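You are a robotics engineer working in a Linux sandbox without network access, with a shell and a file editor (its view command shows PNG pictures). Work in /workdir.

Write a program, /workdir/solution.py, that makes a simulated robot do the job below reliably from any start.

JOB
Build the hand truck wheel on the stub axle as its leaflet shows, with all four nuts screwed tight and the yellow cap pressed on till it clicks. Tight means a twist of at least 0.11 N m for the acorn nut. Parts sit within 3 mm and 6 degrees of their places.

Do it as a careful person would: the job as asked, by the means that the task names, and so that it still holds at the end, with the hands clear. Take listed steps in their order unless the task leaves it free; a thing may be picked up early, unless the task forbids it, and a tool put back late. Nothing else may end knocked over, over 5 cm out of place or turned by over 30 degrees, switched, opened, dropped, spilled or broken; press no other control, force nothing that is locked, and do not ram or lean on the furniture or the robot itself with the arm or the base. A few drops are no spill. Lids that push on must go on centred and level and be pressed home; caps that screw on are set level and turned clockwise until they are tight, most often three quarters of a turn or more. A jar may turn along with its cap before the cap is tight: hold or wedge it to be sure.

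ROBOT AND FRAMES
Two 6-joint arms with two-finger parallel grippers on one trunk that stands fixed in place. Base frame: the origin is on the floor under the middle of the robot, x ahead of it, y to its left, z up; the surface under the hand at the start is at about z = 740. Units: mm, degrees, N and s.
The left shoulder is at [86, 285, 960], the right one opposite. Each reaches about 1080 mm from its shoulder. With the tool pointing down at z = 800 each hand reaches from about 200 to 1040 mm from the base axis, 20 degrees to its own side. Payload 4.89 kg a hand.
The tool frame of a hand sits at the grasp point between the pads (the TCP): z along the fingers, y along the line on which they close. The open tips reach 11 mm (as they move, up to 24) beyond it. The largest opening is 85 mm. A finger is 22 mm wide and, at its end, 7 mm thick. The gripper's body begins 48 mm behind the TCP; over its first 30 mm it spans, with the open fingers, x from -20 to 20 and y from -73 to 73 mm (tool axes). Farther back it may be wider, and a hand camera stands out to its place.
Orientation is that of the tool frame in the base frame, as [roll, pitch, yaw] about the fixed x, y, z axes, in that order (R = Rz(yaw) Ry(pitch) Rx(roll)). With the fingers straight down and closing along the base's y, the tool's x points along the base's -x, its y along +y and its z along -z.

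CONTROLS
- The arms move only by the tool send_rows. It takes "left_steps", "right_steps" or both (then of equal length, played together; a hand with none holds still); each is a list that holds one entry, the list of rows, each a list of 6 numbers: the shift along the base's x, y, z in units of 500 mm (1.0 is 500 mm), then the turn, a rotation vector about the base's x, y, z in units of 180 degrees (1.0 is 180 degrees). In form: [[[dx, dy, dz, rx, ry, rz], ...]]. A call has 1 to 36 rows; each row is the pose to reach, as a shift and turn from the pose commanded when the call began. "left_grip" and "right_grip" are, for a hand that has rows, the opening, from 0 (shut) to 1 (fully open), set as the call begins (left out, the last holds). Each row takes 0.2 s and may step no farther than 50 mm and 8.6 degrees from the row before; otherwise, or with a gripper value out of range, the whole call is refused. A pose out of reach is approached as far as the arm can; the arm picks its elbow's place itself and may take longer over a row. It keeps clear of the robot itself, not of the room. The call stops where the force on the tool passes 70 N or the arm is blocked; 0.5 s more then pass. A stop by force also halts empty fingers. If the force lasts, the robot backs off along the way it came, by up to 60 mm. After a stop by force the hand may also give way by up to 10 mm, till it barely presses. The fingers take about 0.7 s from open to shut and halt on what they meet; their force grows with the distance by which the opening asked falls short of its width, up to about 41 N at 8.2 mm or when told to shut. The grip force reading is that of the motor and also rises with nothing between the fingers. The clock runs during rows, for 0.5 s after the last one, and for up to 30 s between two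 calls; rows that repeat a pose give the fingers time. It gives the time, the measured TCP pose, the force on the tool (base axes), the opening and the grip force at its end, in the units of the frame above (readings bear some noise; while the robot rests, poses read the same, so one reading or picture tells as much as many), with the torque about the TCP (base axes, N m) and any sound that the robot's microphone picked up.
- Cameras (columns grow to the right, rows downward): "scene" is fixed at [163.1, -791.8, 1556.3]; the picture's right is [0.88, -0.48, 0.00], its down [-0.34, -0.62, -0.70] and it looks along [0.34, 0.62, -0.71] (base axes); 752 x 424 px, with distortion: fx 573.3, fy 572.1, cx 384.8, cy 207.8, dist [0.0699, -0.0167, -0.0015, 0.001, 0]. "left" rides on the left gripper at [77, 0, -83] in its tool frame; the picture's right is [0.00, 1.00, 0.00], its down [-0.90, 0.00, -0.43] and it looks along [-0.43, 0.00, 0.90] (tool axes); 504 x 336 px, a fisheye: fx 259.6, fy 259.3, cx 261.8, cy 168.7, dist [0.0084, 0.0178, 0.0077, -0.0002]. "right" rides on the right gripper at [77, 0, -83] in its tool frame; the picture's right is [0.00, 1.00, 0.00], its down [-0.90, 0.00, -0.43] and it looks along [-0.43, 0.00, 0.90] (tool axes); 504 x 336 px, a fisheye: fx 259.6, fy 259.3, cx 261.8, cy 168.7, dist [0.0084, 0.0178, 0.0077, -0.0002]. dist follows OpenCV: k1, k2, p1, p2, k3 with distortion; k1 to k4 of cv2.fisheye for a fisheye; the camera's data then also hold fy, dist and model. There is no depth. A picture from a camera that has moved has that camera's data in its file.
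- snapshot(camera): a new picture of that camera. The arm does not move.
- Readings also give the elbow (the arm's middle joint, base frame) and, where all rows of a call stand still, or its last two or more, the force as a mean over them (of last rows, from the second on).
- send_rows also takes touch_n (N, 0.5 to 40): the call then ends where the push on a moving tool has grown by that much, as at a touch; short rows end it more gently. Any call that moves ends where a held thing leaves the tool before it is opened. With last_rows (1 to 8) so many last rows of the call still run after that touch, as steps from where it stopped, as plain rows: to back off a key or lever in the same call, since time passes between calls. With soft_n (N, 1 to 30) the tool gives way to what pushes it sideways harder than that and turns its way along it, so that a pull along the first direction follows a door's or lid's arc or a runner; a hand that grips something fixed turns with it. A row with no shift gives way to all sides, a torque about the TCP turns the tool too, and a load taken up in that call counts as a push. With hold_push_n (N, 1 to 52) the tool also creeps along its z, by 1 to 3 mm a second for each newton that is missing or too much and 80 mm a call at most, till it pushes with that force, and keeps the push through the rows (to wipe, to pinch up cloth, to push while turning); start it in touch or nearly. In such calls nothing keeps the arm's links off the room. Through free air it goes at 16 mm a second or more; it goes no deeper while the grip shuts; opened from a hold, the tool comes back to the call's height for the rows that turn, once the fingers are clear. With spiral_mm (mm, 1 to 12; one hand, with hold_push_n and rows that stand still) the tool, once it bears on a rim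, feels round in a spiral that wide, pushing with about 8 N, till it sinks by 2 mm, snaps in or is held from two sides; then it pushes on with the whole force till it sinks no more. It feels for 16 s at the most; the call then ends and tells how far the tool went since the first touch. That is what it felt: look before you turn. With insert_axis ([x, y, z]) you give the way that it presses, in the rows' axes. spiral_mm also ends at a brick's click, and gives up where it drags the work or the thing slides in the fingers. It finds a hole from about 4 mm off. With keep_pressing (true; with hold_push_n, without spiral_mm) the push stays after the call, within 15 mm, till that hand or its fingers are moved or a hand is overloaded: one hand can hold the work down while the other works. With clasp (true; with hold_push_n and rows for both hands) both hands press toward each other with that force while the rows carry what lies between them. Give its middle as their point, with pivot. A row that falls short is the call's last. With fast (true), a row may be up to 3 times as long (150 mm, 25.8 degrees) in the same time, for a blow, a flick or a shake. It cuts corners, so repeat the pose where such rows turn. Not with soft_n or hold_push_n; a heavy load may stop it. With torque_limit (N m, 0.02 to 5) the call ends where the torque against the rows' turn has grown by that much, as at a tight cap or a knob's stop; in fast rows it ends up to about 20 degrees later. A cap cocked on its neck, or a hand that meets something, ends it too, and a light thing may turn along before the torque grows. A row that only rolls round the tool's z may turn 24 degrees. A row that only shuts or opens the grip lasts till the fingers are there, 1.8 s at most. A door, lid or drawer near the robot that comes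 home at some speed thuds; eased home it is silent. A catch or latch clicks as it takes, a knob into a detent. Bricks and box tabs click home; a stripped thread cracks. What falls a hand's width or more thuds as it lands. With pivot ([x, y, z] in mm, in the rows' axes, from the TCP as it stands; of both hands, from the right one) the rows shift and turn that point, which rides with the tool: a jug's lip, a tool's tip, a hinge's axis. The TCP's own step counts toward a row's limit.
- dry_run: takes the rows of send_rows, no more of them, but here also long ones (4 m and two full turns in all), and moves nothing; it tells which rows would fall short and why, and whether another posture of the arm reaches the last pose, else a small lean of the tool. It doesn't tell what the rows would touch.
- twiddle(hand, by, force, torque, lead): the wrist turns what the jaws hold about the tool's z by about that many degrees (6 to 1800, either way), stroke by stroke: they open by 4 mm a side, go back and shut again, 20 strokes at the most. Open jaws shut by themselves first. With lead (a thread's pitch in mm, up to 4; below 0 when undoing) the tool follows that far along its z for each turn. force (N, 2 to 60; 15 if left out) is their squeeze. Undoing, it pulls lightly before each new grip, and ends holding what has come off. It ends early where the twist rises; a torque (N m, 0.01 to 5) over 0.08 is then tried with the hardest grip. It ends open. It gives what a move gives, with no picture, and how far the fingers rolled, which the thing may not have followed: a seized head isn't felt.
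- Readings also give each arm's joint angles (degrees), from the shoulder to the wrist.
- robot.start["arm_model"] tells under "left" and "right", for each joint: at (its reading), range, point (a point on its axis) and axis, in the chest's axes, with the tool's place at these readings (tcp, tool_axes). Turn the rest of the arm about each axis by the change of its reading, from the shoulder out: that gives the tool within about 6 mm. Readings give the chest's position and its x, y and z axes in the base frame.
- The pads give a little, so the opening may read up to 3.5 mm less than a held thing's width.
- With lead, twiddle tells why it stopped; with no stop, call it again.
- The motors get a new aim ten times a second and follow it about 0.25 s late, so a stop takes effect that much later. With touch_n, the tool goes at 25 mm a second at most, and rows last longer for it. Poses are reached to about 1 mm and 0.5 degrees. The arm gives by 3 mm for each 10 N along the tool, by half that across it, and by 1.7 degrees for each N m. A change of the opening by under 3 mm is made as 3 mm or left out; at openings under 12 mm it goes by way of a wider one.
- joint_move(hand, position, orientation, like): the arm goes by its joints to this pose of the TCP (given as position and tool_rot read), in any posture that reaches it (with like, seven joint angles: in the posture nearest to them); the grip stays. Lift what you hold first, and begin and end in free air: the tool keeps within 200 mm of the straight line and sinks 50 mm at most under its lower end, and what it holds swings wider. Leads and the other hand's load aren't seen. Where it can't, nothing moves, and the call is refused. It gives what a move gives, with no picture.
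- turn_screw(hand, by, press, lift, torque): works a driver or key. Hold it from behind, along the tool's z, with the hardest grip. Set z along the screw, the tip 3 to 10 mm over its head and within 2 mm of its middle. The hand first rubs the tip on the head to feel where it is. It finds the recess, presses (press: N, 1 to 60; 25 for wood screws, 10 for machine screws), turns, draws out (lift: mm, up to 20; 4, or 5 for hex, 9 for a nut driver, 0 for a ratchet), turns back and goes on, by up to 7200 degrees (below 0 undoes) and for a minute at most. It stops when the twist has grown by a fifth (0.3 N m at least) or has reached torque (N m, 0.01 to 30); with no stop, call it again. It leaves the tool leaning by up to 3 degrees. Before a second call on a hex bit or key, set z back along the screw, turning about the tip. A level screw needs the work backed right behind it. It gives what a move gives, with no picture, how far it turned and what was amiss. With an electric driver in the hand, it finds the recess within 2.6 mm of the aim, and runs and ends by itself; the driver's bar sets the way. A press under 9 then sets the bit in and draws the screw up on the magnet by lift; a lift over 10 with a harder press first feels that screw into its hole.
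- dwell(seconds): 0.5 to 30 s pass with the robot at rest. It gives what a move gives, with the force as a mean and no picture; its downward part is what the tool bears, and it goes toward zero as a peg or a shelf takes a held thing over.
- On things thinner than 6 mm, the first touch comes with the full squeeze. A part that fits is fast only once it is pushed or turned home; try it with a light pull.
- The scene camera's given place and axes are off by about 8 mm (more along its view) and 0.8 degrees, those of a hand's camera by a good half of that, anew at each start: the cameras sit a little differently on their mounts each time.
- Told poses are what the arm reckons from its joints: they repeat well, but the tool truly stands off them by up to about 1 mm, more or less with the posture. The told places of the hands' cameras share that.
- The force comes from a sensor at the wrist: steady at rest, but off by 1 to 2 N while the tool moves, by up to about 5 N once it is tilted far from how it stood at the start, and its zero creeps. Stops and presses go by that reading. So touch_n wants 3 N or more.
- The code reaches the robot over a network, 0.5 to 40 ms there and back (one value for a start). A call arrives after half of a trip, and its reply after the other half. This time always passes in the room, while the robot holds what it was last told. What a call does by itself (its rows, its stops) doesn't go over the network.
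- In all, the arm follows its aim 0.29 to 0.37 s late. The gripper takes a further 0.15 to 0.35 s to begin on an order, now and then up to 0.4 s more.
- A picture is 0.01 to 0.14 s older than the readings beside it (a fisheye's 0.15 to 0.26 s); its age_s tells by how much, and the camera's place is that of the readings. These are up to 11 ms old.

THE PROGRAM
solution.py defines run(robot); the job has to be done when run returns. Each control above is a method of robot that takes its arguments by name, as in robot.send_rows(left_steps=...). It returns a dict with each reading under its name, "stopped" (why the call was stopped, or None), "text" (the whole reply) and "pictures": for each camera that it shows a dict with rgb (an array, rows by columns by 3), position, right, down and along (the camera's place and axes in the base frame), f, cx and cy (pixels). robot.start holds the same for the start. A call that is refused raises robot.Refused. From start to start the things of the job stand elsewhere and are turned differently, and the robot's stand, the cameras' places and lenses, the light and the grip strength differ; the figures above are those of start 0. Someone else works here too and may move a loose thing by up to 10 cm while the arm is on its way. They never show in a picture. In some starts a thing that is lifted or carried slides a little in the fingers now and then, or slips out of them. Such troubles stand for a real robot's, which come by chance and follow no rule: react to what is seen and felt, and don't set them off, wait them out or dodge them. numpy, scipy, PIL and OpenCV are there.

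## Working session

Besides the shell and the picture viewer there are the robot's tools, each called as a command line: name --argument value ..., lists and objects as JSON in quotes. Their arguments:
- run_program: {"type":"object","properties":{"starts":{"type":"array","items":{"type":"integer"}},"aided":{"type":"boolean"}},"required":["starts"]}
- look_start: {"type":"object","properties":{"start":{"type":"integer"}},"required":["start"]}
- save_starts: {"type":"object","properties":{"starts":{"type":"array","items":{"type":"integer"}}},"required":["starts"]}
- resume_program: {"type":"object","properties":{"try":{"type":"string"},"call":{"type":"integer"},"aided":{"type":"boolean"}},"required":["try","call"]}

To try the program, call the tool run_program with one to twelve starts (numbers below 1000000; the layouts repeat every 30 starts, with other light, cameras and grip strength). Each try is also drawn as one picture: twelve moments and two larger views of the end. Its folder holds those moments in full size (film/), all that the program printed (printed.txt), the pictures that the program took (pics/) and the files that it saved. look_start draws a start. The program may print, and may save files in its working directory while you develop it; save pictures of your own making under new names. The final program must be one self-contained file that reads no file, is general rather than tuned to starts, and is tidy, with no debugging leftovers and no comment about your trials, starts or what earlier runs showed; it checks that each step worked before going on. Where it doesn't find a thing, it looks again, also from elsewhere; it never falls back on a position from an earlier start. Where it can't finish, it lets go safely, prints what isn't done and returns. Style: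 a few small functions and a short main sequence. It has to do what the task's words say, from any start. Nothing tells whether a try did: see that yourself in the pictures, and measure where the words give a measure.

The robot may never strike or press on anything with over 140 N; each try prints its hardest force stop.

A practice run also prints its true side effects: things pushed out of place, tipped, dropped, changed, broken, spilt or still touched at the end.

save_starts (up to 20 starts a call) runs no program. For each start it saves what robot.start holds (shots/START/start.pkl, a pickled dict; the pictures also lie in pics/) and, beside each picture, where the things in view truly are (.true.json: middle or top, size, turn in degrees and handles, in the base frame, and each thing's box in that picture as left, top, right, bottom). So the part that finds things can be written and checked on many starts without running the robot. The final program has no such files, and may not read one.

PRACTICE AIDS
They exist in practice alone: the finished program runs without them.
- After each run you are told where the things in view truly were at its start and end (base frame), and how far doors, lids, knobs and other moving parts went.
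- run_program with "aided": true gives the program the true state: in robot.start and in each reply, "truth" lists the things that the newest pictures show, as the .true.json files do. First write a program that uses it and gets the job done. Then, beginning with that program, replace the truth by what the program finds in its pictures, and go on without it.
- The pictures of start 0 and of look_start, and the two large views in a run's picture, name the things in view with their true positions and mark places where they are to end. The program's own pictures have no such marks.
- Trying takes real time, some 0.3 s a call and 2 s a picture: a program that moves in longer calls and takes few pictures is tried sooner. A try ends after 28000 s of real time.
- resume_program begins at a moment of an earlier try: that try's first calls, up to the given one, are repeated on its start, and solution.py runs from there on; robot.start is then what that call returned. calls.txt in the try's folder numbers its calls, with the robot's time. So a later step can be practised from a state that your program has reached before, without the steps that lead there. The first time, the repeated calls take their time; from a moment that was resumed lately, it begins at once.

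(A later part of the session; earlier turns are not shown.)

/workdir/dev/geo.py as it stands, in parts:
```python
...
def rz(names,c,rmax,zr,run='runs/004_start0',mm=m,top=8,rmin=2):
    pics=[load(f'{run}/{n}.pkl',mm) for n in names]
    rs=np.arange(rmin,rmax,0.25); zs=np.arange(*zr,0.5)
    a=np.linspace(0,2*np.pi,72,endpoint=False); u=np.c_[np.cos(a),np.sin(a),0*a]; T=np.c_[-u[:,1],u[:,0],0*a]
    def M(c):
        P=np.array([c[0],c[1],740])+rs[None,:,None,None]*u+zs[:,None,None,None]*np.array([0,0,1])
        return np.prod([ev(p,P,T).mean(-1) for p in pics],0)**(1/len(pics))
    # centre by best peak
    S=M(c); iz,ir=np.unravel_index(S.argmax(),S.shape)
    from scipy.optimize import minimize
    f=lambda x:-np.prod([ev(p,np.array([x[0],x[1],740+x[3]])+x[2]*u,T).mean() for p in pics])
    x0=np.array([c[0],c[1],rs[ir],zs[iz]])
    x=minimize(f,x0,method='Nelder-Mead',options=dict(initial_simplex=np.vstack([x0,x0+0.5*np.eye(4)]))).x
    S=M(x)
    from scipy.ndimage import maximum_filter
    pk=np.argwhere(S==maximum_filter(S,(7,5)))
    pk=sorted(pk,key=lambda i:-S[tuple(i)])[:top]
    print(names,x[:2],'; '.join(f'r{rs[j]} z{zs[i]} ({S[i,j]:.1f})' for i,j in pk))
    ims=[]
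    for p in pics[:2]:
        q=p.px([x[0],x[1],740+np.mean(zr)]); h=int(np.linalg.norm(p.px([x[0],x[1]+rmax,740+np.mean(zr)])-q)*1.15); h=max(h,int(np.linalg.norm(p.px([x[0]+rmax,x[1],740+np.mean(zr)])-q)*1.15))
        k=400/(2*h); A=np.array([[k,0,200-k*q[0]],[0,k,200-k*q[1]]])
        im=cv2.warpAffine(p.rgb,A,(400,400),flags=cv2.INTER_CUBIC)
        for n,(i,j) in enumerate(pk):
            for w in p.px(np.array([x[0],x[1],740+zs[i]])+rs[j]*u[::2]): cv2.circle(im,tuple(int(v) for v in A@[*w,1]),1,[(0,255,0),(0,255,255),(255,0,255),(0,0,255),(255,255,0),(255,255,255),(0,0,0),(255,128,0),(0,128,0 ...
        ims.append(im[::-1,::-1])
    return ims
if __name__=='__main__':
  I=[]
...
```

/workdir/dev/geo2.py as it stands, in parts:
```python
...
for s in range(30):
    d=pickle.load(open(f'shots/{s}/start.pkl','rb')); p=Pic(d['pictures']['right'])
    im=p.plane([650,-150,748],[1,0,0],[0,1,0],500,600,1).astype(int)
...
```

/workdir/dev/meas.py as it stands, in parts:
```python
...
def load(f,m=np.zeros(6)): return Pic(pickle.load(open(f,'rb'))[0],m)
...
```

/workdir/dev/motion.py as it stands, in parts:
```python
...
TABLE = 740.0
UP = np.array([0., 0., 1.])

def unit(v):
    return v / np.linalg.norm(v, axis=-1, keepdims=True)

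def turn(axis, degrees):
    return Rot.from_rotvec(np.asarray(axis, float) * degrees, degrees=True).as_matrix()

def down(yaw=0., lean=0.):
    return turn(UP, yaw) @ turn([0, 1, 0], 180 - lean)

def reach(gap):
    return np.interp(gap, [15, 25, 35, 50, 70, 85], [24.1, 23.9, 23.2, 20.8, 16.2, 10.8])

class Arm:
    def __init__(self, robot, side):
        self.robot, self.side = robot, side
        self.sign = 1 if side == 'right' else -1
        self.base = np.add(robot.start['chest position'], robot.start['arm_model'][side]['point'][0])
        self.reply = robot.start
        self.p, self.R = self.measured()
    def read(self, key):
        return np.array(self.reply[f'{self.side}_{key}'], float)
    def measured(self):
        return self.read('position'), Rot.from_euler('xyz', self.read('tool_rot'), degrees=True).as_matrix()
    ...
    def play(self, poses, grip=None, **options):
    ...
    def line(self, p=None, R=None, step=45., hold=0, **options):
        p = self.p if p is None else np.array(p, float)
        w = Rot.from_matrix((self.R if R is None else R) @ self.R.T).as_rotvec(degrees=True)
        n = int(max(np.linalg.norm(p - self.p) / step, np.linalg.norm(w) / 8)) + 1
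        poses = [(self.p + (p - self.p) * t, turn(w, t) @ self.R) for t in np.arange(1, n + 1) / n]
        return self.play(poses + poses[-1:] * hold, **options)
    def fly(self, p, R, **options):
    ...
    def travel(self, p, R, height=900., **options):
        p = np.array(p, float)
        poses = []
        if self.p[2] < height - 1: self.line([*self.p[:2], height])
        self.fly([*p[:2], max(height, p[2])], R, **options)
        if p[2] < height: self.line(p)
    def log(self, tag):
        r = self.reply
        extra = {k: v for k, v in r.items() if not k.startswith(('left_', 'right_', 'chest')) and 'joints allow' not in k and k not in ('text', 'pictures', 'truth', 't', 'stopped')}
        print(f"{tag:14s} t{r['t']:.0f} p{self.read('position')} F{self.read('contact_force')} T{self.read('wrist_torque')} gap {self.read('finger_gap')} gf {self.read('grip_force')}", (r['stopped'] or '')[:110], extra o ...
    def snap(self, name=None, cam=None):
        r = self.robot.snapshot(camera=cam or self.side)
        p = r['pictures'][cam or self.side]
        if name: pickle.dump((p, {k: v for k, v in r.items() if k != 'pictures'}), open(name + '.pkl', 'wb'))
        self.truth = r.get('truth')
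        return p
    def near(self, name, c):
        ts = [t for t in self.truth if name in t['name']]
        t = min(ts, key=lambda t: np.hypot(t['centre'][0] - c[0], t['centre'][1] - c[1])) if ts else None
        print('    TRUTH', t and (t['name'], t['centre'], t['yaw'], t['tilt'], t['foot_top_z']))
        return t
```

```bash
cd /workdir
python3 - <<'E'
import re
s=open('dev/motion.py').read()
s=s.replace("np.add(robot.start['chest position'], robot.start['arm_model'][side]['point'][0])","np.array([60., -420. * self.sign, 960.])")
s=s.replace("""not k.startswith(('left_', 'right_', 'chest'))""","""not k.startswith(('left_', 'right_', 'chest', 'stopped'))""")
s=s.replace("print(f\"{tag","say(f\"{tag").replace("print('    TRUTH'","say('    TRUTH'").replace("[:110]","[:110].replace('the force on the tool changed by as much as was asked; the commanded pose now','touch')")
s=s.replace("def unit(v):","def say(*a):\n    with open('log.txt', 'a') as f: print(*a, file=f)\n\ndef unit(v):")
open('dev/motion.py','w').write(s)
import pickle
print({tuple(pickle.load(open(f'shots/{s}/start.pkl','rb'))['arm_model']['right']['point'][0]) for s in range(40)})
E
cat dev/motion.py > solution.py; cat >> solution.py <<'E'

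AX = np.array([565.3, -99.5])
def run(robot):
    A = Arm(robot,'right')
    A.travel([651+60,138,930], down(0,-10)); A.line(hold=1); A.snap('tire_t')
    A.travel([600,100,900], down(40,25)); A.line(hold=1); A.snap('tire_s')
    z = TABLE + 31 + reach(48)
    A.travel([651,62,z+35], down(0), grip=72)
    A.line([651,62,z], step=8, touch_n=8); A.log('tire at')
    A.line(grip=0); A.log('shut'); A.snap('tire_shut')
    A.line([651,62,820], step=10, hold=3); A.log('lifted'); A.snap('tire_lift'); A.near('tire',AX)
    A.line([651,62,910], step=25)
    A.line([AX[0],AX[1]-76,910], step=25, hold=3); A.log('over'); A.snap('tire_over'); t=A.near('tire',AX)
    A.snap('tire_over_scene','scene')
    d = AX - t['centre'][:2]
    A.line(A.p+[*d,0])
    A.line([*A.p[:2], z+35-2], step=5, touch_n=8); A.log('down'); A.snap('tire_down'); A.near('tire',AX)
    A.line(grip=58); A.log('open'); A.snap('tire_open'); A.near('tire',AX)
    A.line(A.p+[0,0,60]); A.travel([*AX,920],down()); A.snap('tire_done'); A.near('tire',AX); A.near('hub',AX)
E
```

```text
{(60.0, -420.0, 0.0)}
```

resume_program --try "runs/006_start0" --call 78 --aided true

```text
start 0: the program ran to its end; ended at 135 s after 26 calls; force stops 0; side effects: none; picture: runs/007_start0/film.png
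truly, at the start (base frame, mm): axle collar middle [702.0, -16.0, 748.0], turned 174.0 degrees; axle washer middle [730.0, -278.0, 755.0], turned -90.0 degrees; ball bearing middle [695.0, -86.0, 745.0], turned -16.0 degrees; wheel hub middle [365.0, -105.0, 766.0], turned 107.0 degrees; spacer sleeve middle [604.0, -504.0, 752.0], turned 86.0 degrees; ball bearing middle [875.0, -421.0, 745.0], turned 177.0 degrees; foam tire middle [651.0, 138.0, 766.0], turned -107.0 degrees; rim plate middle [433.0, -301.0, 746.0], turned 69.0 degrees; axle washer middle [730.0, -342.0, 755.0], turned -90.0 degrees; acorn nut middle [532.0, 345.0, 747.0], turned -119.0 degrees; acorn nut middle [647.0, 422.0, 747.0], turned -18.0 degrees; acorn nut middle [362.0, 109.0, 747.0], turned 2.0 degrees; acorn nut middle [773.0, 322.0, 747.0], turned -59.0 degrees; axle cap middle [595.0, -384.0, 751.0], turned -178.0 degrees; wheel leaflet middle [896.0, -114.0, 873.0], turned -88.0 degrees
truly, at the end (base frame, mm): axle collar middle [565.0, -100.0, 762.0], turned 172.0 degrees; axle washer middle [565.0, -100.0, 771.0], turned -177.0 degrees; ball bearing middle [565.0, -100.0, 778.0], turned -15.0 degrees; wheel hub middle [565.0, -99.0, 799.0], turned 90.0 degrees; ball bearing middle [565.0, -100.0, 813.0], turned -179.0 degrees; foam tire middle [565.0, -100.0, 795.0], turned -108.0 degrees; rim plate middle [433.0, -301.0, 746.0], turned 69.0 degrees; axle washer middle [730.0, -342.0, 755.0], turned -90.0 degrees; acorn nut middle [532.0, 345.0, 747.0], turned -119.0 degrees; acorn nut middle [647.0, 422.0, 747.0], turned -18.0 degrees; acorn nut middle [362.0, 109.0, 747.0], turned 2.0 degrees; acorn nut middle [773.0, 322.0, 747.0], turned -59.0 degrees; axle cap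 middle [595.0, -384.0, 751.0], turned -178.0 degrees; wheel leaflet middle [896.0, -114.0, 873.0], turned -88.0 degrees; filter cover middle [540.0, 810.0, 773.0], turned -90.0 degrees
```

```bash
cd /workdir; R=$(ls -d runs/* | tail -1); echo $R; cat $R/log.txt | cut -c1-250; cat > dev/show.py <<'E'
import sys,pickle,numpy as np,cv2
def mont(ims,cols,out,labels=None):
    ims=[np.ascontiguousarray(i) for i in ims]
    if labels:
        for i,l in zip(ims,labels): cv2.putText(i,str(l),(4,14),0,0.45,(0,255,0),1,cv2.LINE_AA)
    h=max(i.shape[0] for i in ims); w=max(i.shape[1] for i in ims)
    ims=[np.pad(i,((0,h-i.shape[0]),(0,w-i.shape[1]),(0,0))) for i in ims]
    while len(ims)%cols: ims.append(np.zeros_like(ims[0]))
    M=np.vstack([np.hstack(ims[i:i+cols]) for i in range(0,len(ims),cols)])
    cv2.imwrite(out,M[:,:,::-1])
if __name__=='__main__':
    run=sys.argv[1]; names=sys.argv[4:]
    ims=[pickle.load(open(f'{run}/{n}.pkl','rb'))[0]['rgb'] for n in names]
    ims=[i[::-1,::-1] if i.shape[1]==504 else cv2.resize(i,(504,284),interpolation=cv2.INTER_AREA) for i in ims]
    mont(ims,int(sys.argv[3]),sys.argv[2],names)
E
python3 dev/show.py $R out/a.png 3 tire_shut tire_lift tire_over tire_over_scene tire_down tire_done
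```

```text
runs/007_start0
tire at        t117 p[650.7  62.1 791.3] F[-0.7  0.5  0.8] T[-0.06 -0.09  0.02] gap 72.4 gf 0.2  
shut           t119 p[650.4  62.3 791.3] F[-1.6  1.5  0.1] T[-0.24 -0.21  0.12] gap 46.8 gf 40.4  
lifted         t121 p[650.7  62.  819.8] F[-0.1  0.6 -4. ] T[-0.41 -0.03  0.01] gap 46.8 gf 39.9  
    TRUTH ('foam tire', [651.0, 137.0, 795.0], -107.0, 0, [768.0, 821.0])
over           t126 p[ 565.2 -175.1  909.3] F[-0.6  0.6 -3.3] T[-0.41 -0.09  0.01] gap 46.8 gf 40.6  
    TRUTH ('foam tire', [566.0, -100.0, 884.0], -107.0, 0, [858.0, 910.0])
down           t131 p[ 564.9 -175.8  826.5] F[-0.4 -2.9  1.3] T[-0.24 -0.06  0.  ] gap 46.8 gf 40.1  
    TRUTH ('foam tire', [566.0, -100.0, 802.0], -107.0, 0, [775.0, 828.0])
open           t132 p[ 565.  -175.8  826.7] F[-0.6  0.4  0.6] T[-0.07 -0.09  0.01] gap 58.4 gf 0.1  
    TRUTH ('foam tire', [565.0, -100.0, 795.0], -108.0, 0, [769.0, 821.0])
    TRUTH ('foam tire', [565.0, -100.0, 795.0], -108.0, 0, [769.0, 821.0])
    TRUTH ('wheel hub', [565.0, -99.0, 799.0], 90.0, 0, [773.0, 825.0])
```

View /workdir/out/a.png

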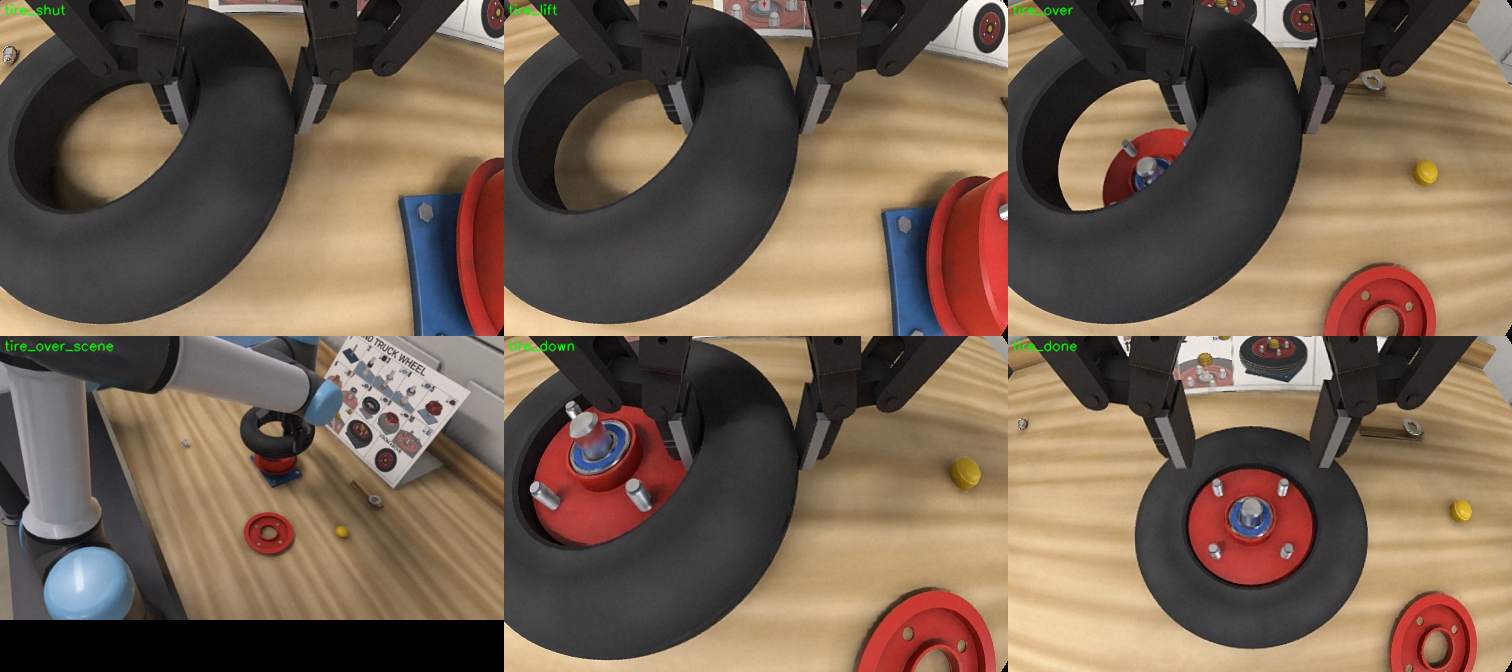

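```bash
cd /workdir
tail -3 runs/007_start0/calls.txt; cat dev/motion.py > solution.py; cat >> solution.py <<'E'

AX = np.array([565.3, -99.5])
def run(robot):
    A = Arm(robot,'right'); B = Arm(robot,'left')
    c=[432.9,-300.2]; z = TABLE + 4 + reach(48)
    A.travel([*c, z + 30], down(-21.2), grip=62)
    A.line([*c, z], step=5, touch_n=6); A.log('plate at')
    A.line(grip=0); A.log('shut')
    A.line([*c, 900], hold=2); A.log('lifted')
    below = z - TABLE
    A.travel([*AX, TABLE + 103 + below], down(0)); A.line(hold=2); A.log('over')
    A.snap('plate_over'); A.near('plate', AX)
    A.line([*AX, 805+below], step=5, touch_n=8); A.log('down'); say('    part foot at', A.read('position')[2] - below)
    A.line(grip=56); A.log('open')
    A.line([*AX, 900]); A.snap('plate_done'); A.near('plate', AX); A.near('tire',AX)
    A.travel([450,-350,950],down())
    # nut
    c=np.array([532,345,747.4]); psi=-29; d=turn(UP,psi)[:,0]; L=25
    R=down(psi,L); lo=24*np.cos(np.radians(L))+11*np.sin(np.radians(L)); far=24*np.sin(np.radians(L))+11*np.cos(np.radians(L))
    p=c+d*(11.5-far-2); p[2]=TABLE+1.5+lo
    B.travel(p-R[:,2]*40,R,grip=32); B.line(p,step=5,touch_n=6); B.log('nut at'); B.snap('nut_at')
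    B.line(grip=0); B.log('shut'); B.snap('nut_shut'); B.near('nut',c)
    B.line(p+[0,0,80]); B.log('lift'); B.snap('nut_lift'); B.near('nut',c)
    s=np.array([450,230.]); R2=down(-10,L-90)
    held=R.T@(c+d*11.5-p); say('held',held)
    p2=np.r_[s,TABLE]-R2@held
    B.fly(p2+[0,0,80],R2); B.line(p2+[0,0,10]); B.log('above'); B.snap('nut_above'); B.near('nut',s); say(B.read('joint angles'))
    B.line(p2-[0,0,4],step=2,touch_n=3); B.log('stand'); say(p2); B.snap('nut_stand'); B.snap('nut_stand_scene','scene'); B.near('nut',s)
    B.line(grip=30); B.line(B.p-R2[:,2]*40+[0,0,15]); B.snap('nut_free'); t=B.near('nut',s)
    B.line(B.p+[0,0,100]); B.fly([450,560,1100], down())
    A.travel([*t['centre'][:2],810],down(-10)); A.line(hold=1); A.snap('nut_up'); A.near('nut',s)
E
```

```text
102 134.2 s send_rows
103 135.2 s send_rows
104 135.2 s snapshot
```

resume_program --try "runs/007_start0" --call 104 --aided true

```text
start 0: the program ran to its end; ended at 183 s after 37 calls; force stops 0; side effects: none; picture: runs/008_start0/film.png
truly, at the start (base frame, mm): axle collar middle [702.0, -16.0, 748.0], turned 174.0 degrees; axle washer middle [730.0, -278.0, 755.0], turned -90.0 degrees; ball bearing middle [695.0, -86.0, 745.0], turned -16.0 degrees; wheel hub middle [365.0, -105.0, 766.0], turned 107.0 degrees; spacer sleeve middle [604.0, -504.0, 752.0], turned 86.0 degrees; ball bearing middle [875.0, -421.0, 745.0], turned 177.0 degrees; foam tire middle [651.0, 138.0, 766.0], turned -107.0 degrees; rim plate middle [433.0, -301.0, 746.0], turned 69.0 degrees; axle washer middle [730.0, -342.0, 755.0], turned -90.0 degrees; acorn nut middle [532.0, 345.0, 747.0], turned -119.0 degrees; acorn nut middle [647.0, 422.0, 747.0], turned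 -18.0 degrees; acorn nut middle [362.0, 109.0, 747.0], turned 2.0 degrees; acorn nut middle [773.0, 322.0, 747.0], turned -59.0 degrees; axle cap middle [595.0, -384.0, 751.0], turned -178.0 degrees; wheel leaflet middle [896.0, -114.0, 873.0], turned -88.0 degrees
truly, at the end (base frame, mm): wheel hub middle [565.0, -99.0, 799.0], turned 90.0 degrees; ball bearing middle [565.0, -100.0, 813.0], turned -179.0 degrees; foam tire middle [565.0, -100.0, 795.0], turned -108.0 degrees; rim plate middle [566.0, -100.0, 813.0], turned 90.0 degrees; axle washer middle [730.0, -342.0, 755.0], turned -90.0 degrees; acorn nut middle [451.0, 229.0, 752.0], turned -100.0 degrees; acorn nut middle [647.0, 422.0, 747.0], turned -18.0 degrees; acorn nut middle [362.0, 109.0, 747.0], turned 2.0 degrees; acorn nut middle [773.0, 322.0, 747.0], turned -59.0 degrees; axle cap middle [595.0, -384.0, 751.0], turned -178.0 degrees
```

```bash
cd /workdir; R=$(ls -d runs/* | tail -1); echo $R; cat $R/log.txt | cut -c1-250; python3 dev/show.py $R out/a.png 3 plate_over plate_done nut_at nut_shut nut_above nut_stand nut_stand_scene nut_free nut_up; tail -1 $R/calls.txt
```

```text
runs/008_start0
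plate at       t140 p[ 432.5 -299.6  765.2] F[0.5 0.3 0. ] T[-0.07  0.04  0.03] gap 62.4 gf 0.1  
shut           t142 p[ 432.5 -299.6  765.4] F[-0.5  0.1  1.8] T[0.04 0.   0.04] gap 48.4 gf 40.3  
lifted         t144 p[ 432.3 -299.4  900.2] F[-0.2  0.2 -0.9] T[-0.04 -0.02  0.  ] gap 48.4 gf 40.7  
over           t148 p[564.9 -99.7 868.8] F[-0.5  0.8 -0.9] T[-0.12 -0.08  0.03] gap 48.4 gf 40.3  
    TRUTH ('rim plate', [565.0, -100.0, 850.0], 90.0, 0, [843.0, 856.0])
down           t151 p[564.9 -99.4 832.5] F[-0.8  0.4  1.8] T[ 0.08 -0.17  0.02] gap 48.4 gf 40.8  
    part foot at 807.38
open           t152 p[564.8 -99.6 830.9] F[-0.3  0.7 -0.1] T[-0.1  -0.03  0.01] gap 56.4 gf 0.1  
    TRUTH ('rim plate', [566.0, -100.0, 813.0], 90.0, 0, [807.0, 819.0])
    TRUTH ('foam tire', [565.0, -100.0, 795.0], -108.0, 0, [769.0, 821.0])
nut at         t162 p[523.2 349.7 768.1] F[0.8 0.2 1.8] T[ 0.02  0.2  -0.03] gap 32.3 gf 0.1  
shut           t163 p[523.2 349.6 768.1] F[0.7 0.8 0.9] T[-0.09  0.16 -0.06] gap 12.7 gf 41.3  
    TRUTH ('acorn nut', [532.0, 345.0, 748.0], -119.0, 90, [740.0, 755.0])
lift           t164 p[522.4 350.5 848.4] F[1.5 0.8 0.3] T[-0.1   0.22 -0.11] gap 12.7 gf 41.3  
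    TRUTH ('acorn nut', [531.0, 346.0, 828.0], -119.0, 90, [821.0, 836.0])
held [-11.38  -0.    27.92]
above          t168 p[470.3 226.  772.5] F[-1.9  2.2  1. ] T[-0.15 -0.31  0.25] gap 12.7 gf 40.8  
    TRUTH ('acorn nut', [451.0, 229.0, 762.0], -100.0, 0, [750.0, 774.0])
[ 8.8 50.   0.  83.  68.1 91.2 -0.6]
stand          t170 p[470.4 226.1 762. ] F[-1.5  1.2  2.4] T[-0.12 -0.42  0.09] gap 12.7 gf 40.3 stopped in row 8 (left hand): touch li 
[470.19 226.44 762.11]
    TRUTH ('acorn nut', [451.0, 229.0, 752.0], -100.0, 0, [740.0, 763.0])
    TRUTH ('acorn nut', [451.0, 229.0, 752.0], -100.0, 0, [740.0, 763.0])
    TRUTH ('acorn nut', [451.0, 229.0, 752.0], -100.0, 0, [740.0, 763.0])
141 183.3 s snapshot
```

View /workdir/out/a.png

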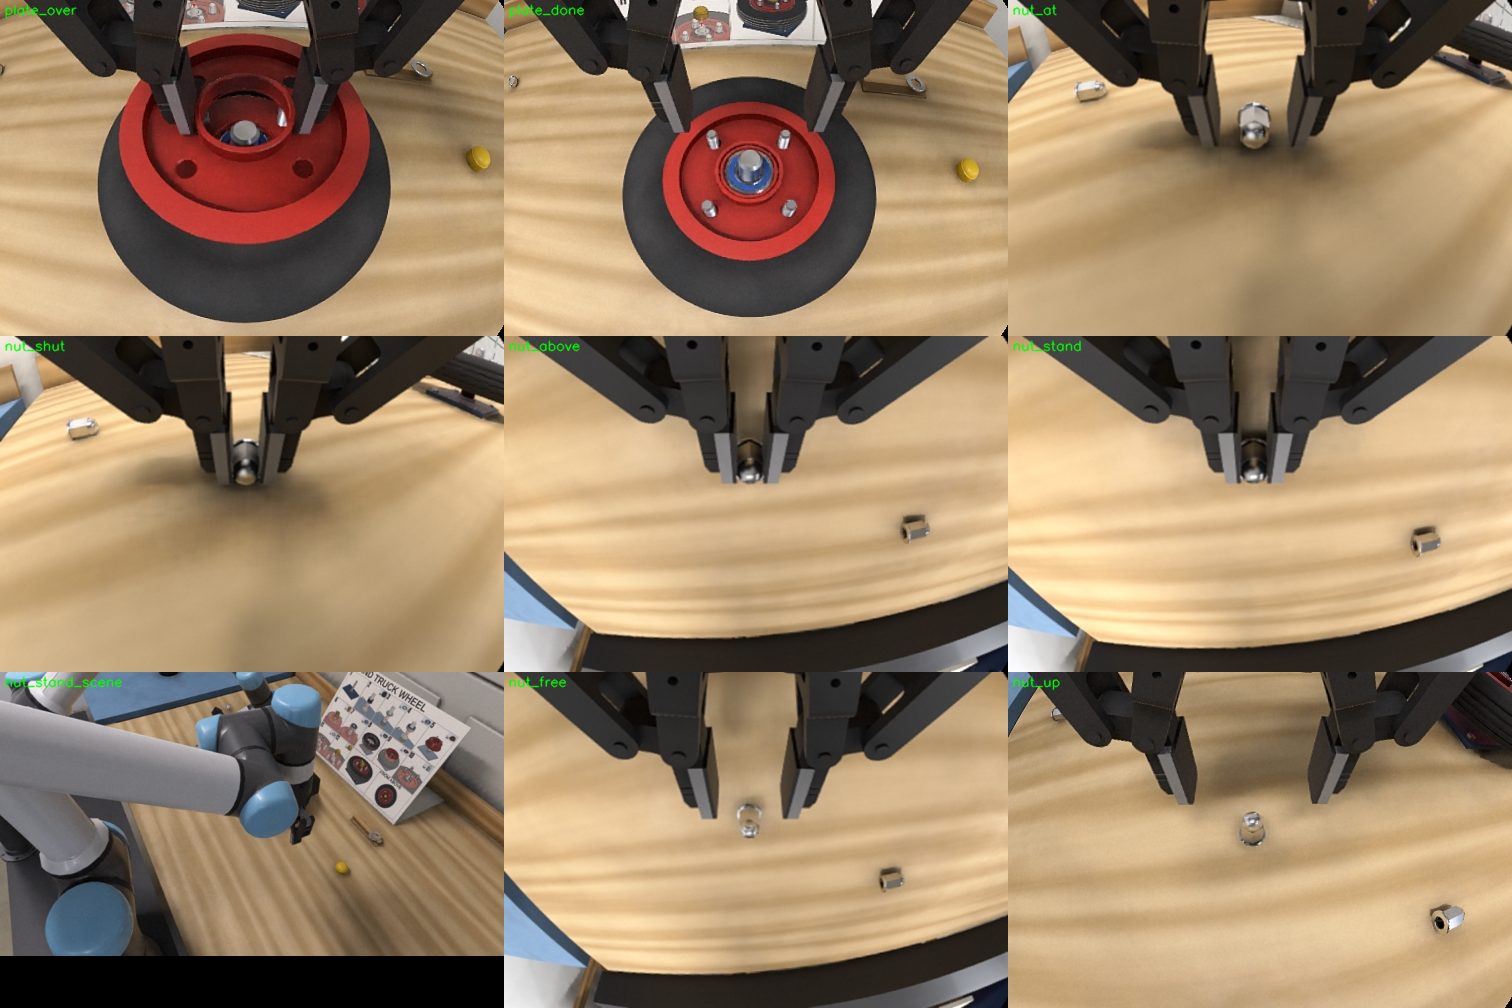

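```bash
cd /workdir
cat dev/motion.py > solution.py; cat >> solution.py <<'E'

AX = np.array([565.3, -99.5])
def run(robot):
    A = Arm(robot,'right')
    c=[450.8,229.3]; z=TABLE+11+24.1
    A.line([*c,z+20],grip=28); A.line([*c,z],step=5,touch_n=5); A.line(grip=0); A.log('shut')
    A.line([*c,900]); A.snap('nut_held'); A.near('nut',c)
    S=AX+38*np.array([-1,1])/2**.5
    below=z-TABLE
    A.travel([*S,830+below],down(0)); A.line(hold=2); A.log('over'); A.snap('nut_over'); A.near('nut',S)
    A.line([*S,809+below],step=2,touch_n=4); A.log('down'); say('foot',A.read('position')[2]-below); A.snap('nut_down'); A.near('nut',S)
    for k in range(4):
        A.reply=robot.twiddle(hand='right',by=720,force=20,torque=0.2,lead=1.25); A.p,A.R=A.measured(); A.log('twiddle'); say(A.read('tool_rot'),A.read('joint angles'))
        A.snap(f'tw{k}'); A.near('nut',S); A.near('hub',S)
        if k==0: say(A.reply['text'])
        if 'tight' in A.reply['text'] or A.reply['stopped']: break
E
```

```text
(no output)
```

resume_program --try "runs/008_start0" --call 141 --aided true

```text
start 0: the program ran to its end; ended at 359 s after 19 calls; force stops 0; side effects: none; picture: runs/009_start0/film.png
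truly, at the start (base frame, mm): axle collar middle [702.0, -16.0, 748.0], turned 174.0 degrees; axle washer middle [730.0, -278.0, 755.0], turned -90.0 degrees; ball bearing middle [695.0, -86.0, 745.0], turned -16.0 degrees; wheel hub middle [365.0, -105.0, 766.0], turned 107.0 degrees; spacer sleeve middle [604.0, -504.0, 752.0], turned 86.0 degrees; ball bearing middle [875.0, -421.0, 745.0], turned 177.0 degrees; foam tire middle [651.0, 138.0, 766.0], turned -107.0 degrees; rim plate middle [433.0, -301.0, 746.0], turned 69.0 degrees; axle washer middle [730.0, -342.0, 755.0], turned -90.0 degrees; acorn nut middle [532.0, 345.0, 747.0], turned -119.0 degrees; acorn nut middle [647.0, 422.0, 747.0], turned -18.0 degrees; acorn nut middle [362.0, 109.0, 747.0], turned 2.0 degrees; acorn nut middle [773.0, 322.0, 747.0], turned -59.0 degrees; axle cap middle [595.0, -384.0, 751.0], turned -178.0 degrees; wheel leaflet middle [896.0, -114.0, 873.0], turned -88.0 degrees
truly, at the end (base frame, mm): wheel hub middle [564.0, -100.0, 799.0], turned 82.0 degrees; ball bearing middle [565.0, -100.0, 814.0], turned 172.0 degrees; foam tire middle [564.0, -101.0, 795.0], turned -116.0 degrees; rim plate middle [565.0, -100.0, 813.0], turned 82.0 degrees; axle washer middle [730.0, -342.0, 755.0], turned -90.0 degrees; acorn nut middle [542.0, -70.0, 821.0], turned -115.0 degrees; acorn nut middle [647.0, 422.0, 747.0], turned -18.0 degrees; acorn nut middle [362.0, 109.0, 747.0], turned 2.0 degrees; acorn nut middle [773.0, 322.0, 747.0], turned -59.0 degrees; axle cap middle [595.0, -384.0, 751.0], turned -178.0 degrees; wheel leaflet middle [896.0, -114.0, 873.0], turned -88.0 degrees; filter cover middle [540.0, 810.0, 773.0], turned -90.0 degrees
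```

```bash
cd /workdir; R=$(ls -d runs/* | tail -1); echo $R; cat $R/log.txt | grep -v -e ^left_ -e ^right_ -e ^chest | cut -c1-450; tail -12 $R/calls.txt
```

```text
runs/009_start0
shut           t188 p[451.  229.4 775. ] F[-0.5  0.1  0.4] T[-0.04 -0.07  0.02] gap 12.7 gf 41.0  
    TRUTH ('acorn nut', [451.0, 230.0, 876.0], -100.0, 0, [864.0, 888.0])
over           t193 p[538.3 -72.  864.8] F[-0.1 -0.2  0.1] T[0.02 0.   0.02] gap 12.7 gf 40.4  
    TRUTH ('acorn nut', [538.0, -72.0, 841.0], -91.0, 1, [830.0, 853.0])
down           t195 p[538.2 -72.  851.8] F[-0.1  0.2  1.2] T[-0.09 -0.04  0.02] gap 12.7 gf 40.8 stopped in row 9 (right hand): touch l 
foot 816.6999999999999
    TRUTH ('acorn nut', [538.0, -72.0, 829.0], -91.0, 0, [817.0, 840.0])
twiddle        t245 p[538.6 -72.3 850.2] F[-0.5  1.1  0.4] T[-0.17 -0.08  0.02] gap 20.0 gf 0.0  {'fingers rolled': 720.0, 'strokes': 6}
[179.6   0.3 179.6] [ 22.8  24.5   0.  106.  131.   89.7  23.3]
    TRUTH ('acorn nut', [539.0, -72.0, 826.0], -91.0, 0, [815.0, 838.0])
    TRUTH ('wheel hub', [565.0, -100.0, 799.0], 89.0, 0, [773.0, 825.0])
t: 244.8
fingers rolled: 720.0
strokes: 6
twiddle        t297 p[538.5 -71.6 848.3] F[-0.5  0.6  0.3] T[-0.12 -0.07  0.01] gap 20.0 gf 0.1  {'fingers rolled': 720.0, 'strokes': 6}
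[179.7   0.2 179.1] [ 22.9  24.8   0.  106.  131.1  89.8  23.8]
    TRUTH ('acorn nut', [539.0, -72.0, 824.0], -91.0, 0, [812.0, 835.0])
    TRUTH ('wheel hub', [564.0, -99.0, 799.0], 88.0, 0, [773.0, 825.0])
twiddle        t347 p[538.9 -71.3 846.4] F[-0.6  0.9  0.4] T[-0.12 -0.07  0.01] gap 20.0 gf 0.1  {'fingers rolled': 720.0, 'strokes': 6}
[179.    0.8 179. ] [ 22.7  24.7   0.  106.7 132.6  89.4  23.8]
    TRUTH ('acorn nut', [539.0, -71.0, 821.0], -91.0, 0, [810.0, 833.0])
    TRUTH ('wheel hub', [564.0, -99.0, 799.0], 87.0, 0, [773.0, 825.0])
twiddle        t359 p[539.8 -69.9 846.7] F[-0.9  1.1  0.2] T[-0.18 -0.13  0.02] gap 20.0 gf 0.1 the twist at the wrist rose to the torque asked for {'fingers rolled': 9.0, 'strokes': 2}
[178.9   0.3 153.4] [ 22.9  24.9   0.  106.3 132.3  89.5  49.5]
    TRUTH ('acorn nut', [542.0, -70.0, 821.0], -115.0, 0, [810.0, 833.0])
    TRUTH ('wheel hub', [564.0, -100.0, 799.0], 82.0, 0, [773.0, 825.0])
149 192.9 s send_rows
150 192.9 s snapshot
151 195.1 s send_rows
152 195.1 s snapshot
153 244.8 s twiddle
154 244.8 s snapshot
155 296.6 s twiddle
156 296.6 s snapshot
157 346.6 s twiddle
158 346.6 s snapshot
159 359.4 s twiddle
160 359.4 s snapshot
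```

```bash
cd /workdir
cat dev/motion.py > solution.py; cat >> solution.py <<'E'

AX = np.array([565.3, -99.5])
def roll(A, deg, sink=0, per=24, **o):
    n=int(np.ceil(abs(deg)/per))
    return A.play([(A.p-UP*sink*t, turn(-UP,deg*t)@A.R) for t in np.arange(1,n+1)/n], **o)
def run(robot):
    A = Arm(robot,'right'); A.R=down(0)
    S=A.p[:2]
    for per,sink,o in [(23,1,{}),(70,0,dict(fast=True)),(70,1,dict(fast=True))]:
        try: say(per,sink,robot.dry_run(right_steps=[[[0,0,-sink/500,0,0,-per/180]]])['text'])
        except Exception as e: say(e)
    A.line(A.p-UP*0.5)
    roll(A,120,torque_limit=0.12); A.log('first')
    for k in range(9):
        A.line(grip=21); A.log('open')
        for per,sink,o in [(36,1.04,dict(fast=True)),(36,0,dict(fast=True)),(25,1.04,dict(fast=True))]:
            try: roll(A,-300,sink,per,**o); break
            except robot.Refused as e: say('refused',per,sink,e)
        A.log('back'); say(A.read('joint angles')[-1])
        A.line(grip=0); A.log('shut')
        ok=roll(A,300,torque_limit=0.08); A.log('fwd'); say(A.read('joint angles')[-1])
        if k in (0,3) or not ok: A.snap(f's{k}'); A.near('nut',S); A.near('hub',S)
        if not ok: break
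    say(A.reply['text'])
    for k in range(8):
        roll(A,3); A.log('more'); say(A.read('joint angles')[-1])
        if k%2: A.snap(); A.near('nut',S); A.near('hub',S)
    A.line(grip=21); A.log('open'); A.snap(); A.near('nut',S); A.near('hub',S)
E
```

```text
(no output)
```

resume_program --try "runs/009_start0" --call 152 --aided true

```text
start 0: the program ran to its end; ended at 278 s after 64 calls; force stops 0; side effects: none; picture: runs/010_start0/film.png
truly, at the start (base frame, mm): axle collar middle [702.0, -16.0, 748.0], turned 174.0 degrees; axle washer middle [730.0, -278.0, 755.0], turned -90.0 degrees; ball bearing middle [695.0, -86.0, 745.0], turned -16.0 degrees; wheel hub middle [365.0, -105.0, 766.0], turned 107.0 degrees; spacer sleeve middle [604.0, -504.0, 752.0], turned 86.0 degrees; ball bearing middle [875.0, -421.0, 745.0], turned 177.0 degrees; foam tire middle [651.0, 138.0, 766.0], turned -107.0 degrees; rim plate middle [433.0, -301.0, 746.0], turned 69.0 degrees; axle washer middle [730.0, -342.0, 755.0], turned -90.0 degrees; acorn nut middle [532.0, 345.0, 747.0], turned -119.0 degrees; acorn nut middle [647.0, 422.0, 747.0], turned -18.0 degrees; acorn nut middle [362.0, 109.0, 747.0], turned 2.0 degrees; acorn nut middle [773.0, 322.0, 747.0], turned -59.0 degrees; axle cap middle [595.0, -384.0, 751.0], turned -178.0 degrees; wheel leaflet middle [896.0, -114.0, 873.0], turned -88.0 degrees
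truly, at the end (base frame, mm): wheel hub middle [565.0, -100.0, 799.0], turned 81.0 degrees; ball bearing middle [565.0, -100.0, 814.0], turned 171.0 degrees; foam tire middle [564.0, -101.0, 795.0], turned -117.0 degrees; rim plate middle [565.0, -101.0, 813.0], turned 81.0 degrees; axle washer middle [730.0, -342.0, 755.0], turned -90.0 degrees; acorn nut middle [542.0, -70.0, 821.0], turned -121.0 degrees; acorn nut middle [647.0, 422.0, 747.0], turned -18.0 degrees; acorn nut middle [362.0, 109.0, 747.0], turned 2.0 degrees; acorn nut middle [773.0, 322.0, 747.0], turned -59.0 degrees; axle cap middle [595.0, -384.0, 751.0], turned -178.0 degrees; wheel leaflet middle [896.0, -114.0, 873.0], turned -88.0 degrees; filter cover middle [540.0, 810.0, 773.0], turned -90.0 degrees
```

```bash
cd /workdir; R=$(ls -d runs/* | tail -1); echo $R; cat $R/log.txt | grep -v -e ^left_ -e ^right_ -e ^chest | cut -c1-250; tail -1 $R/calls.txt
```

```text
runs/010_start0
23 1 every row is in reach
70 0 every row is in reach
70 1 every row is in reach
first          t198 p[538.5 -72.1 851.6] F[-1.1  1.   0.1] T[-0.16 -0.08  0.03] gap 12.7 gf 41.3  
open           t199 p[538.5 -72.1 851.6] F[-0.4  0.8  0.4] T[-0.14 -0.06  0.02] gap 21.1 gf 0.0  
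refused 36 1.04 row 1 steps farther than a row can; nothing moved
refused 36 0 row 1 steps farther than a row can; nothing moved
back           t202 p[538.6 -71.9 850.7] F[-0.6  0.3  0.1] T[-0.05 -0.08  0.03] gap 21.1 gf 0.1  
-157.1
shut           t203 p[538.7 -71.9 850.4] F[-0.4  0.7 -0.1] T[-0.04 -0.05  0.03] gap 12.7 gf 40.7  
fwd            t207 p[538.8 -72.  849.5] F[-0.4  1.   0.7] T[-0.13 -0.05  0.02] gap 12.7 gf 40.3  
142.8
    TRUTH ('acorn nut', [539.0, -72.0, 828.0], -150.0, 0, [816.0, 839.0])
    TRUTH ('wheel hub', [565.0, -100.0, 799.0], 88.0, 0, [772.0, 826.0])
open           t209 p[538.8 -72.  850.9] F[-0.6  1.   0.8] T[-0.14 -0.09  0.02] gap 21.1 gf 0.1  
refused 36 1.04 row 1 steps farther than a row can; nothing moved
refused 36 0 row 1 steps farther than a row can; nothing moved
back           t212 p[538.7 -72.  849. ] F[-0.2  0.5  0.4] T[-0.07  0.    0.02] gap 21.1 gf 0.1  
-157.0
shut           t214 p[538.7 -71.8 849.3] F[-0.5  1.1  0.3] T[-0.08 -0.06  0.03] gap 12.7 gf 40.7  
fwd            t218 p[539.  -72.2 848.8] F[ 0.4  0.3 -1.5] T[-0.03  0.03  0.02] gap 12.7 gf 40.6  
142.9
open           t220 p[538.5 -71.7 849.4] F[-0.3  0.5  0. ] T[-0.09 -0.05  0.02] gap 21.1 gf 0.2  
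refused 36 1.04 row 1 steps farther than a row can; nothing moved
refused 36 0 row 1 steps farther than a row can; nothing moved
back           t223 p[538.6 -71.7 848.2] F[-0.5  0.5 -0.1] T[-0.08 -0.06  0.03] gap 21.1 gf 0.0  
-157.1
shut           t224 p[538.6 -71.9 848.5] F[-0.3 -0.2  0.7] T[-0.12 -0.03  0.02] gap 12.7 gf 40.7  
fwd            t228 p[538.7 -72.  847.8] F[-0.1  0.1 -1.8] T[-0.01  0.    0.03] gap 12.7 gf 41.5  
142.7
open           t230 p[538.6 -72.  848.6] F[-0.6  0.9  0.1] T[-0.15 -0.08  0.  ] gap 21.1 gf 0.1  
refused 36 1.04 row 1 steps farther than a row can; nothing moved
refused 36 0 row 1 steps farther than a row can; nothing moved
back           t233 p[538.3 -71.9 847.3] F[-0.8  0.8  0.3] T[-0.11 -0.11  0.01] gap 21.1 gf 0.1  
-157.0
shut           t234 p[538.3 -71.9 847.3] F[-1.1  0.9  0.4] T[-0.1  -0.13  0.03] gap 12.7 gf 41.3  
fwd            t238 p[538.6 -72.5 846.5] F[-0.2 -0.2 -2. ] T[ 0.04 -0.03  0.02] gap 12.7 gf 40.8  
142.8
    TRUTH ('acorn nut', [538.0, -72.0, 825.0], 30.0, 0, [813.0, 836.0])
    TRUTH ('wheel hub', [565.0, -100.0, 799.0], 88.0, 0, [772.0, 826.0])
open           t241 p[538.5 -72.4 847.3] F[-0.6  0.6  0.5] T[-0.1  -0.08  0.01] gap 21.1 gf 0.0  
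refused 36 1.04 row 1 steps farther than a row can; nothing moved
refused 36 0 row 1 steps farther than a row can; nothing moved
back           t244 p[538.3 -72.5 846.5] F[0.1 0.4 0.4] T[-0.08  0.03  0.01] gap 21.1 gf 0.1  
-157.1
shut           t245 p[538.2 -72.3 846.5] F[-0.2  1.1  0.4] T[-0.1  -0.01  0.02] gap 12.7 gf 40.8  
fwd            t250 p[538.4 -72.7 845.8] F[ 0.1  0.6 -1.1] T[-0.06  0.    0.02] gap 12.7 gf 40.8  
142.8
open           t252 p[538.5 -72.7 846.1] F[-0.9  0.5  0.4] T[-0.07 -0.12  0.02] gap 21.1 gf 0.0  
refused 36 1.04 row 1 steps farther than a row can; nothing moved
refused 36 0 row 1 steps farther than a row can; nothing moved
back           t255 p[538.6 -72.5 845. ] F[-0.7  0.7  0.4] T[-0.11 -0.1   0.01] gap 21.1 gf 0.1  
-157.2
shut           t256 p[538.6 -72.3 845. ] F[-1.1  1.5  0.5] T[-0.1  -0.13  0.02] gap 12.7 gf 41.1  
fwd            t260 p[538.4 -72.5 844.7] F[ 0.4  0.1 -1.5] T[-0.01  0.01  0.03] gap 12.7 gf 40.5  
142.9
open           t262 p[538.2 -71.8 845.5] F[-0.3  0.5  0.6] T[-0.1  -0.05  0.01] gap 21.1 gf 0.0  
refused 36 1.04 row 1 steps farther than a row can; nothing moved
refused 36 0 row 1 steps farther than a row can; nothing moved
back           t265 p[538.7 -71.8 844.6] F[-0.7  0.1 -0.1] T[-0.04 -0.1   0.02] gap 21.1 gf 0.1  
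-157.1
shut           t267 p[538.7 -72.  844.7] F[-0.5 -0.3  0.9] T[-0.05 -0.07  0.02] gap 12.7 gf 40.8  
fwd            t270 p[537.5 -73.  843.6] F[-6.3 -3.6  1. ] T[-0.26 -0.02 -0.16] gap 13.2 gf 40.6 stopped in row 13 (right hand): the torque grew by the amount asked; the commanded pose is now the measured on 
93.3
    TRUTH ('acorn nut', [537.0, -73.0, 821.0], -102.0, 1, [809.0, 833.0])
    TRUTH ('wheel hub', [566.0, -99.0, 799.0], 93.0, 1, [771.0, 827.0])
t: 269.8
right joints allow a turn about the tool's z of: [80.0, -260.0]
stopped in row 13 (right hand): the torque grew by the amount asked; the commanded pose is now the measured one
more           t271 p[538.4 -71.4 843.7] F[-1.5 -2.   0.6] T[-0.1   0.08 -0.09] gap 13.2 gf 40.5  
95.4
more           t272 p[539.3 -71.4 843.9] F[-0.2  0.8  0.1] T[-0.01 -0.1   0.03] gap 13.2 gf 40.6  
98.0
    TRUTH ('acorn nut', [539.0, -72.0, 821.0], -106.0, 0, [809.0, 833.0])
    TRUTH ('wheel hub', [565.0, -100.0, 799.0], 88.0, 0, [772.0, 826.0])
more           t272 p[539.7 -71.  843.9] F[0.7 1.5 0.2] T[ 0.01 -0.15  0.08] gap 12.7 gf 40.8  
101.1
more           t273 p[539.9 -70.8 844.1] F[1.4 1.7 0.1] T[-0.08 -0.17  0.11] gap 12.7 gf 40.7  
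104.0
    TRUTH ('acorn nut', [540.0, -71.0, 821.0], -111.0, 1, [810.0, 833.0])
    TRUTH ('wheel hub', [564.0, -101.0, 799.0], 84.0, 1, [772.0, 827.0])
more           t274 p[540.3 -70.4 844.1] F[4.5 2.4 0.1] T[-0.03 -0.25  0.2 ] gap 12.7 gf 41.3  
107.0
more           t275 p[540.8 -70.5 844.2] F[5.6 4.8 0.1] T[ 0.   -0.28  0.31] gap 13.2 gf 40.5  
109.7
    TRUTH ('acorn nut', [541.0, -71.0, 821.0], -116.0, 1, [810.0, 833.0])
    TRUTH ('wheel hub', [564.0, -101.0, 799.0], 82.0, 1, [771.0, 827.0])
more           t276 p[540.8 -70.4 844.2] F[ 5.6  5.4 -0.1] T[ 0.06 -0.25  0.32] gap 13.2 gf 41.1  
112.6
more           t276 p[541.2 -70.2 844.2] F[6.7 6.4 0.3] T[ 0.01 -0.24  0.36] gap 13.2 gf 40.9  
115.7
    TRUTH ('acorn nut', [541.0, -70.0, 821.0], -121.0, 1, [810.0, 833.0])
    TRUTH ('wheel hub', [564.0, -101.0, 799.0], 81.0, 1, [771.0, 827.0])
open           t278 p[541.2 -70.2 844.2] F[-0.5  0.9  0.1] T[-0.15 -0.08  0.02] gap 21.1 gf 0.1  
    TRUTH ('acorn nut', [542.0, -70.0, 821.0], -121.0, 0, [810.0, 833.0])
    TRUTH ('wheel hub', [565.0, -100.0, 799.0], 81.0, 0, [773.0, 825.0])
202 278.1 s snapshot
```

```bash
cd /workdir
cat dev/motion.py > solution.py; cat >> solution.py <<'E'

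AX = np.array([565.3, -99.5])
def run(robot):
    A = Arm(robot,'right')
    c=[729.7,-341.6]; z=TABLE+11+reach(32)
    A.travel([*c,z+30],down(90),grip=48); A.line([*c,z]); A.line(grip=0); A.log('shut')
    below=z-754
    A.travel([*AX,843+below],down(-9)); A.line([*AX,820+below],step=3,touch_n=5); A.log('down'); say('foot',A.read('position')[2]-below)
    A.line(grip=40); A.line([*AX,900]); A.snap('washer_done'); A.near('washer',AX)
    c=[595.3,-383.5]; z=TABLE+3+reach(30); below=z-TABLE
    A.travel([*c,z+30],down(0),grip=46); A.line([*c,z]); A.line(grip=0); A.log('shut')
    A.travel([*AX,843+below],down(-9)); A.snap('cap_over'); A.line([*AX,818+below],step=3,touch_n=4); A.log('down'); say('foot',A.read('position')[2]-below)
    for k in range(12):
        A.line(A.p-UP*1.5,step=2); A.log('press'); say('foot',A.read('position')[2]-below)
        if A.read('contact_force')[2]>35: break
    A.snap('cap_in'); A.near('cap',AX)
    A.line(A.p+UP*(A.read('position')[2]-A.p[2]+2)); A.log('pull')
    A.line(grip=40); A.line([*AX,900]); A.snap('cap_done'); A.near('cap',AX)
E
```

```text
(no output)
```

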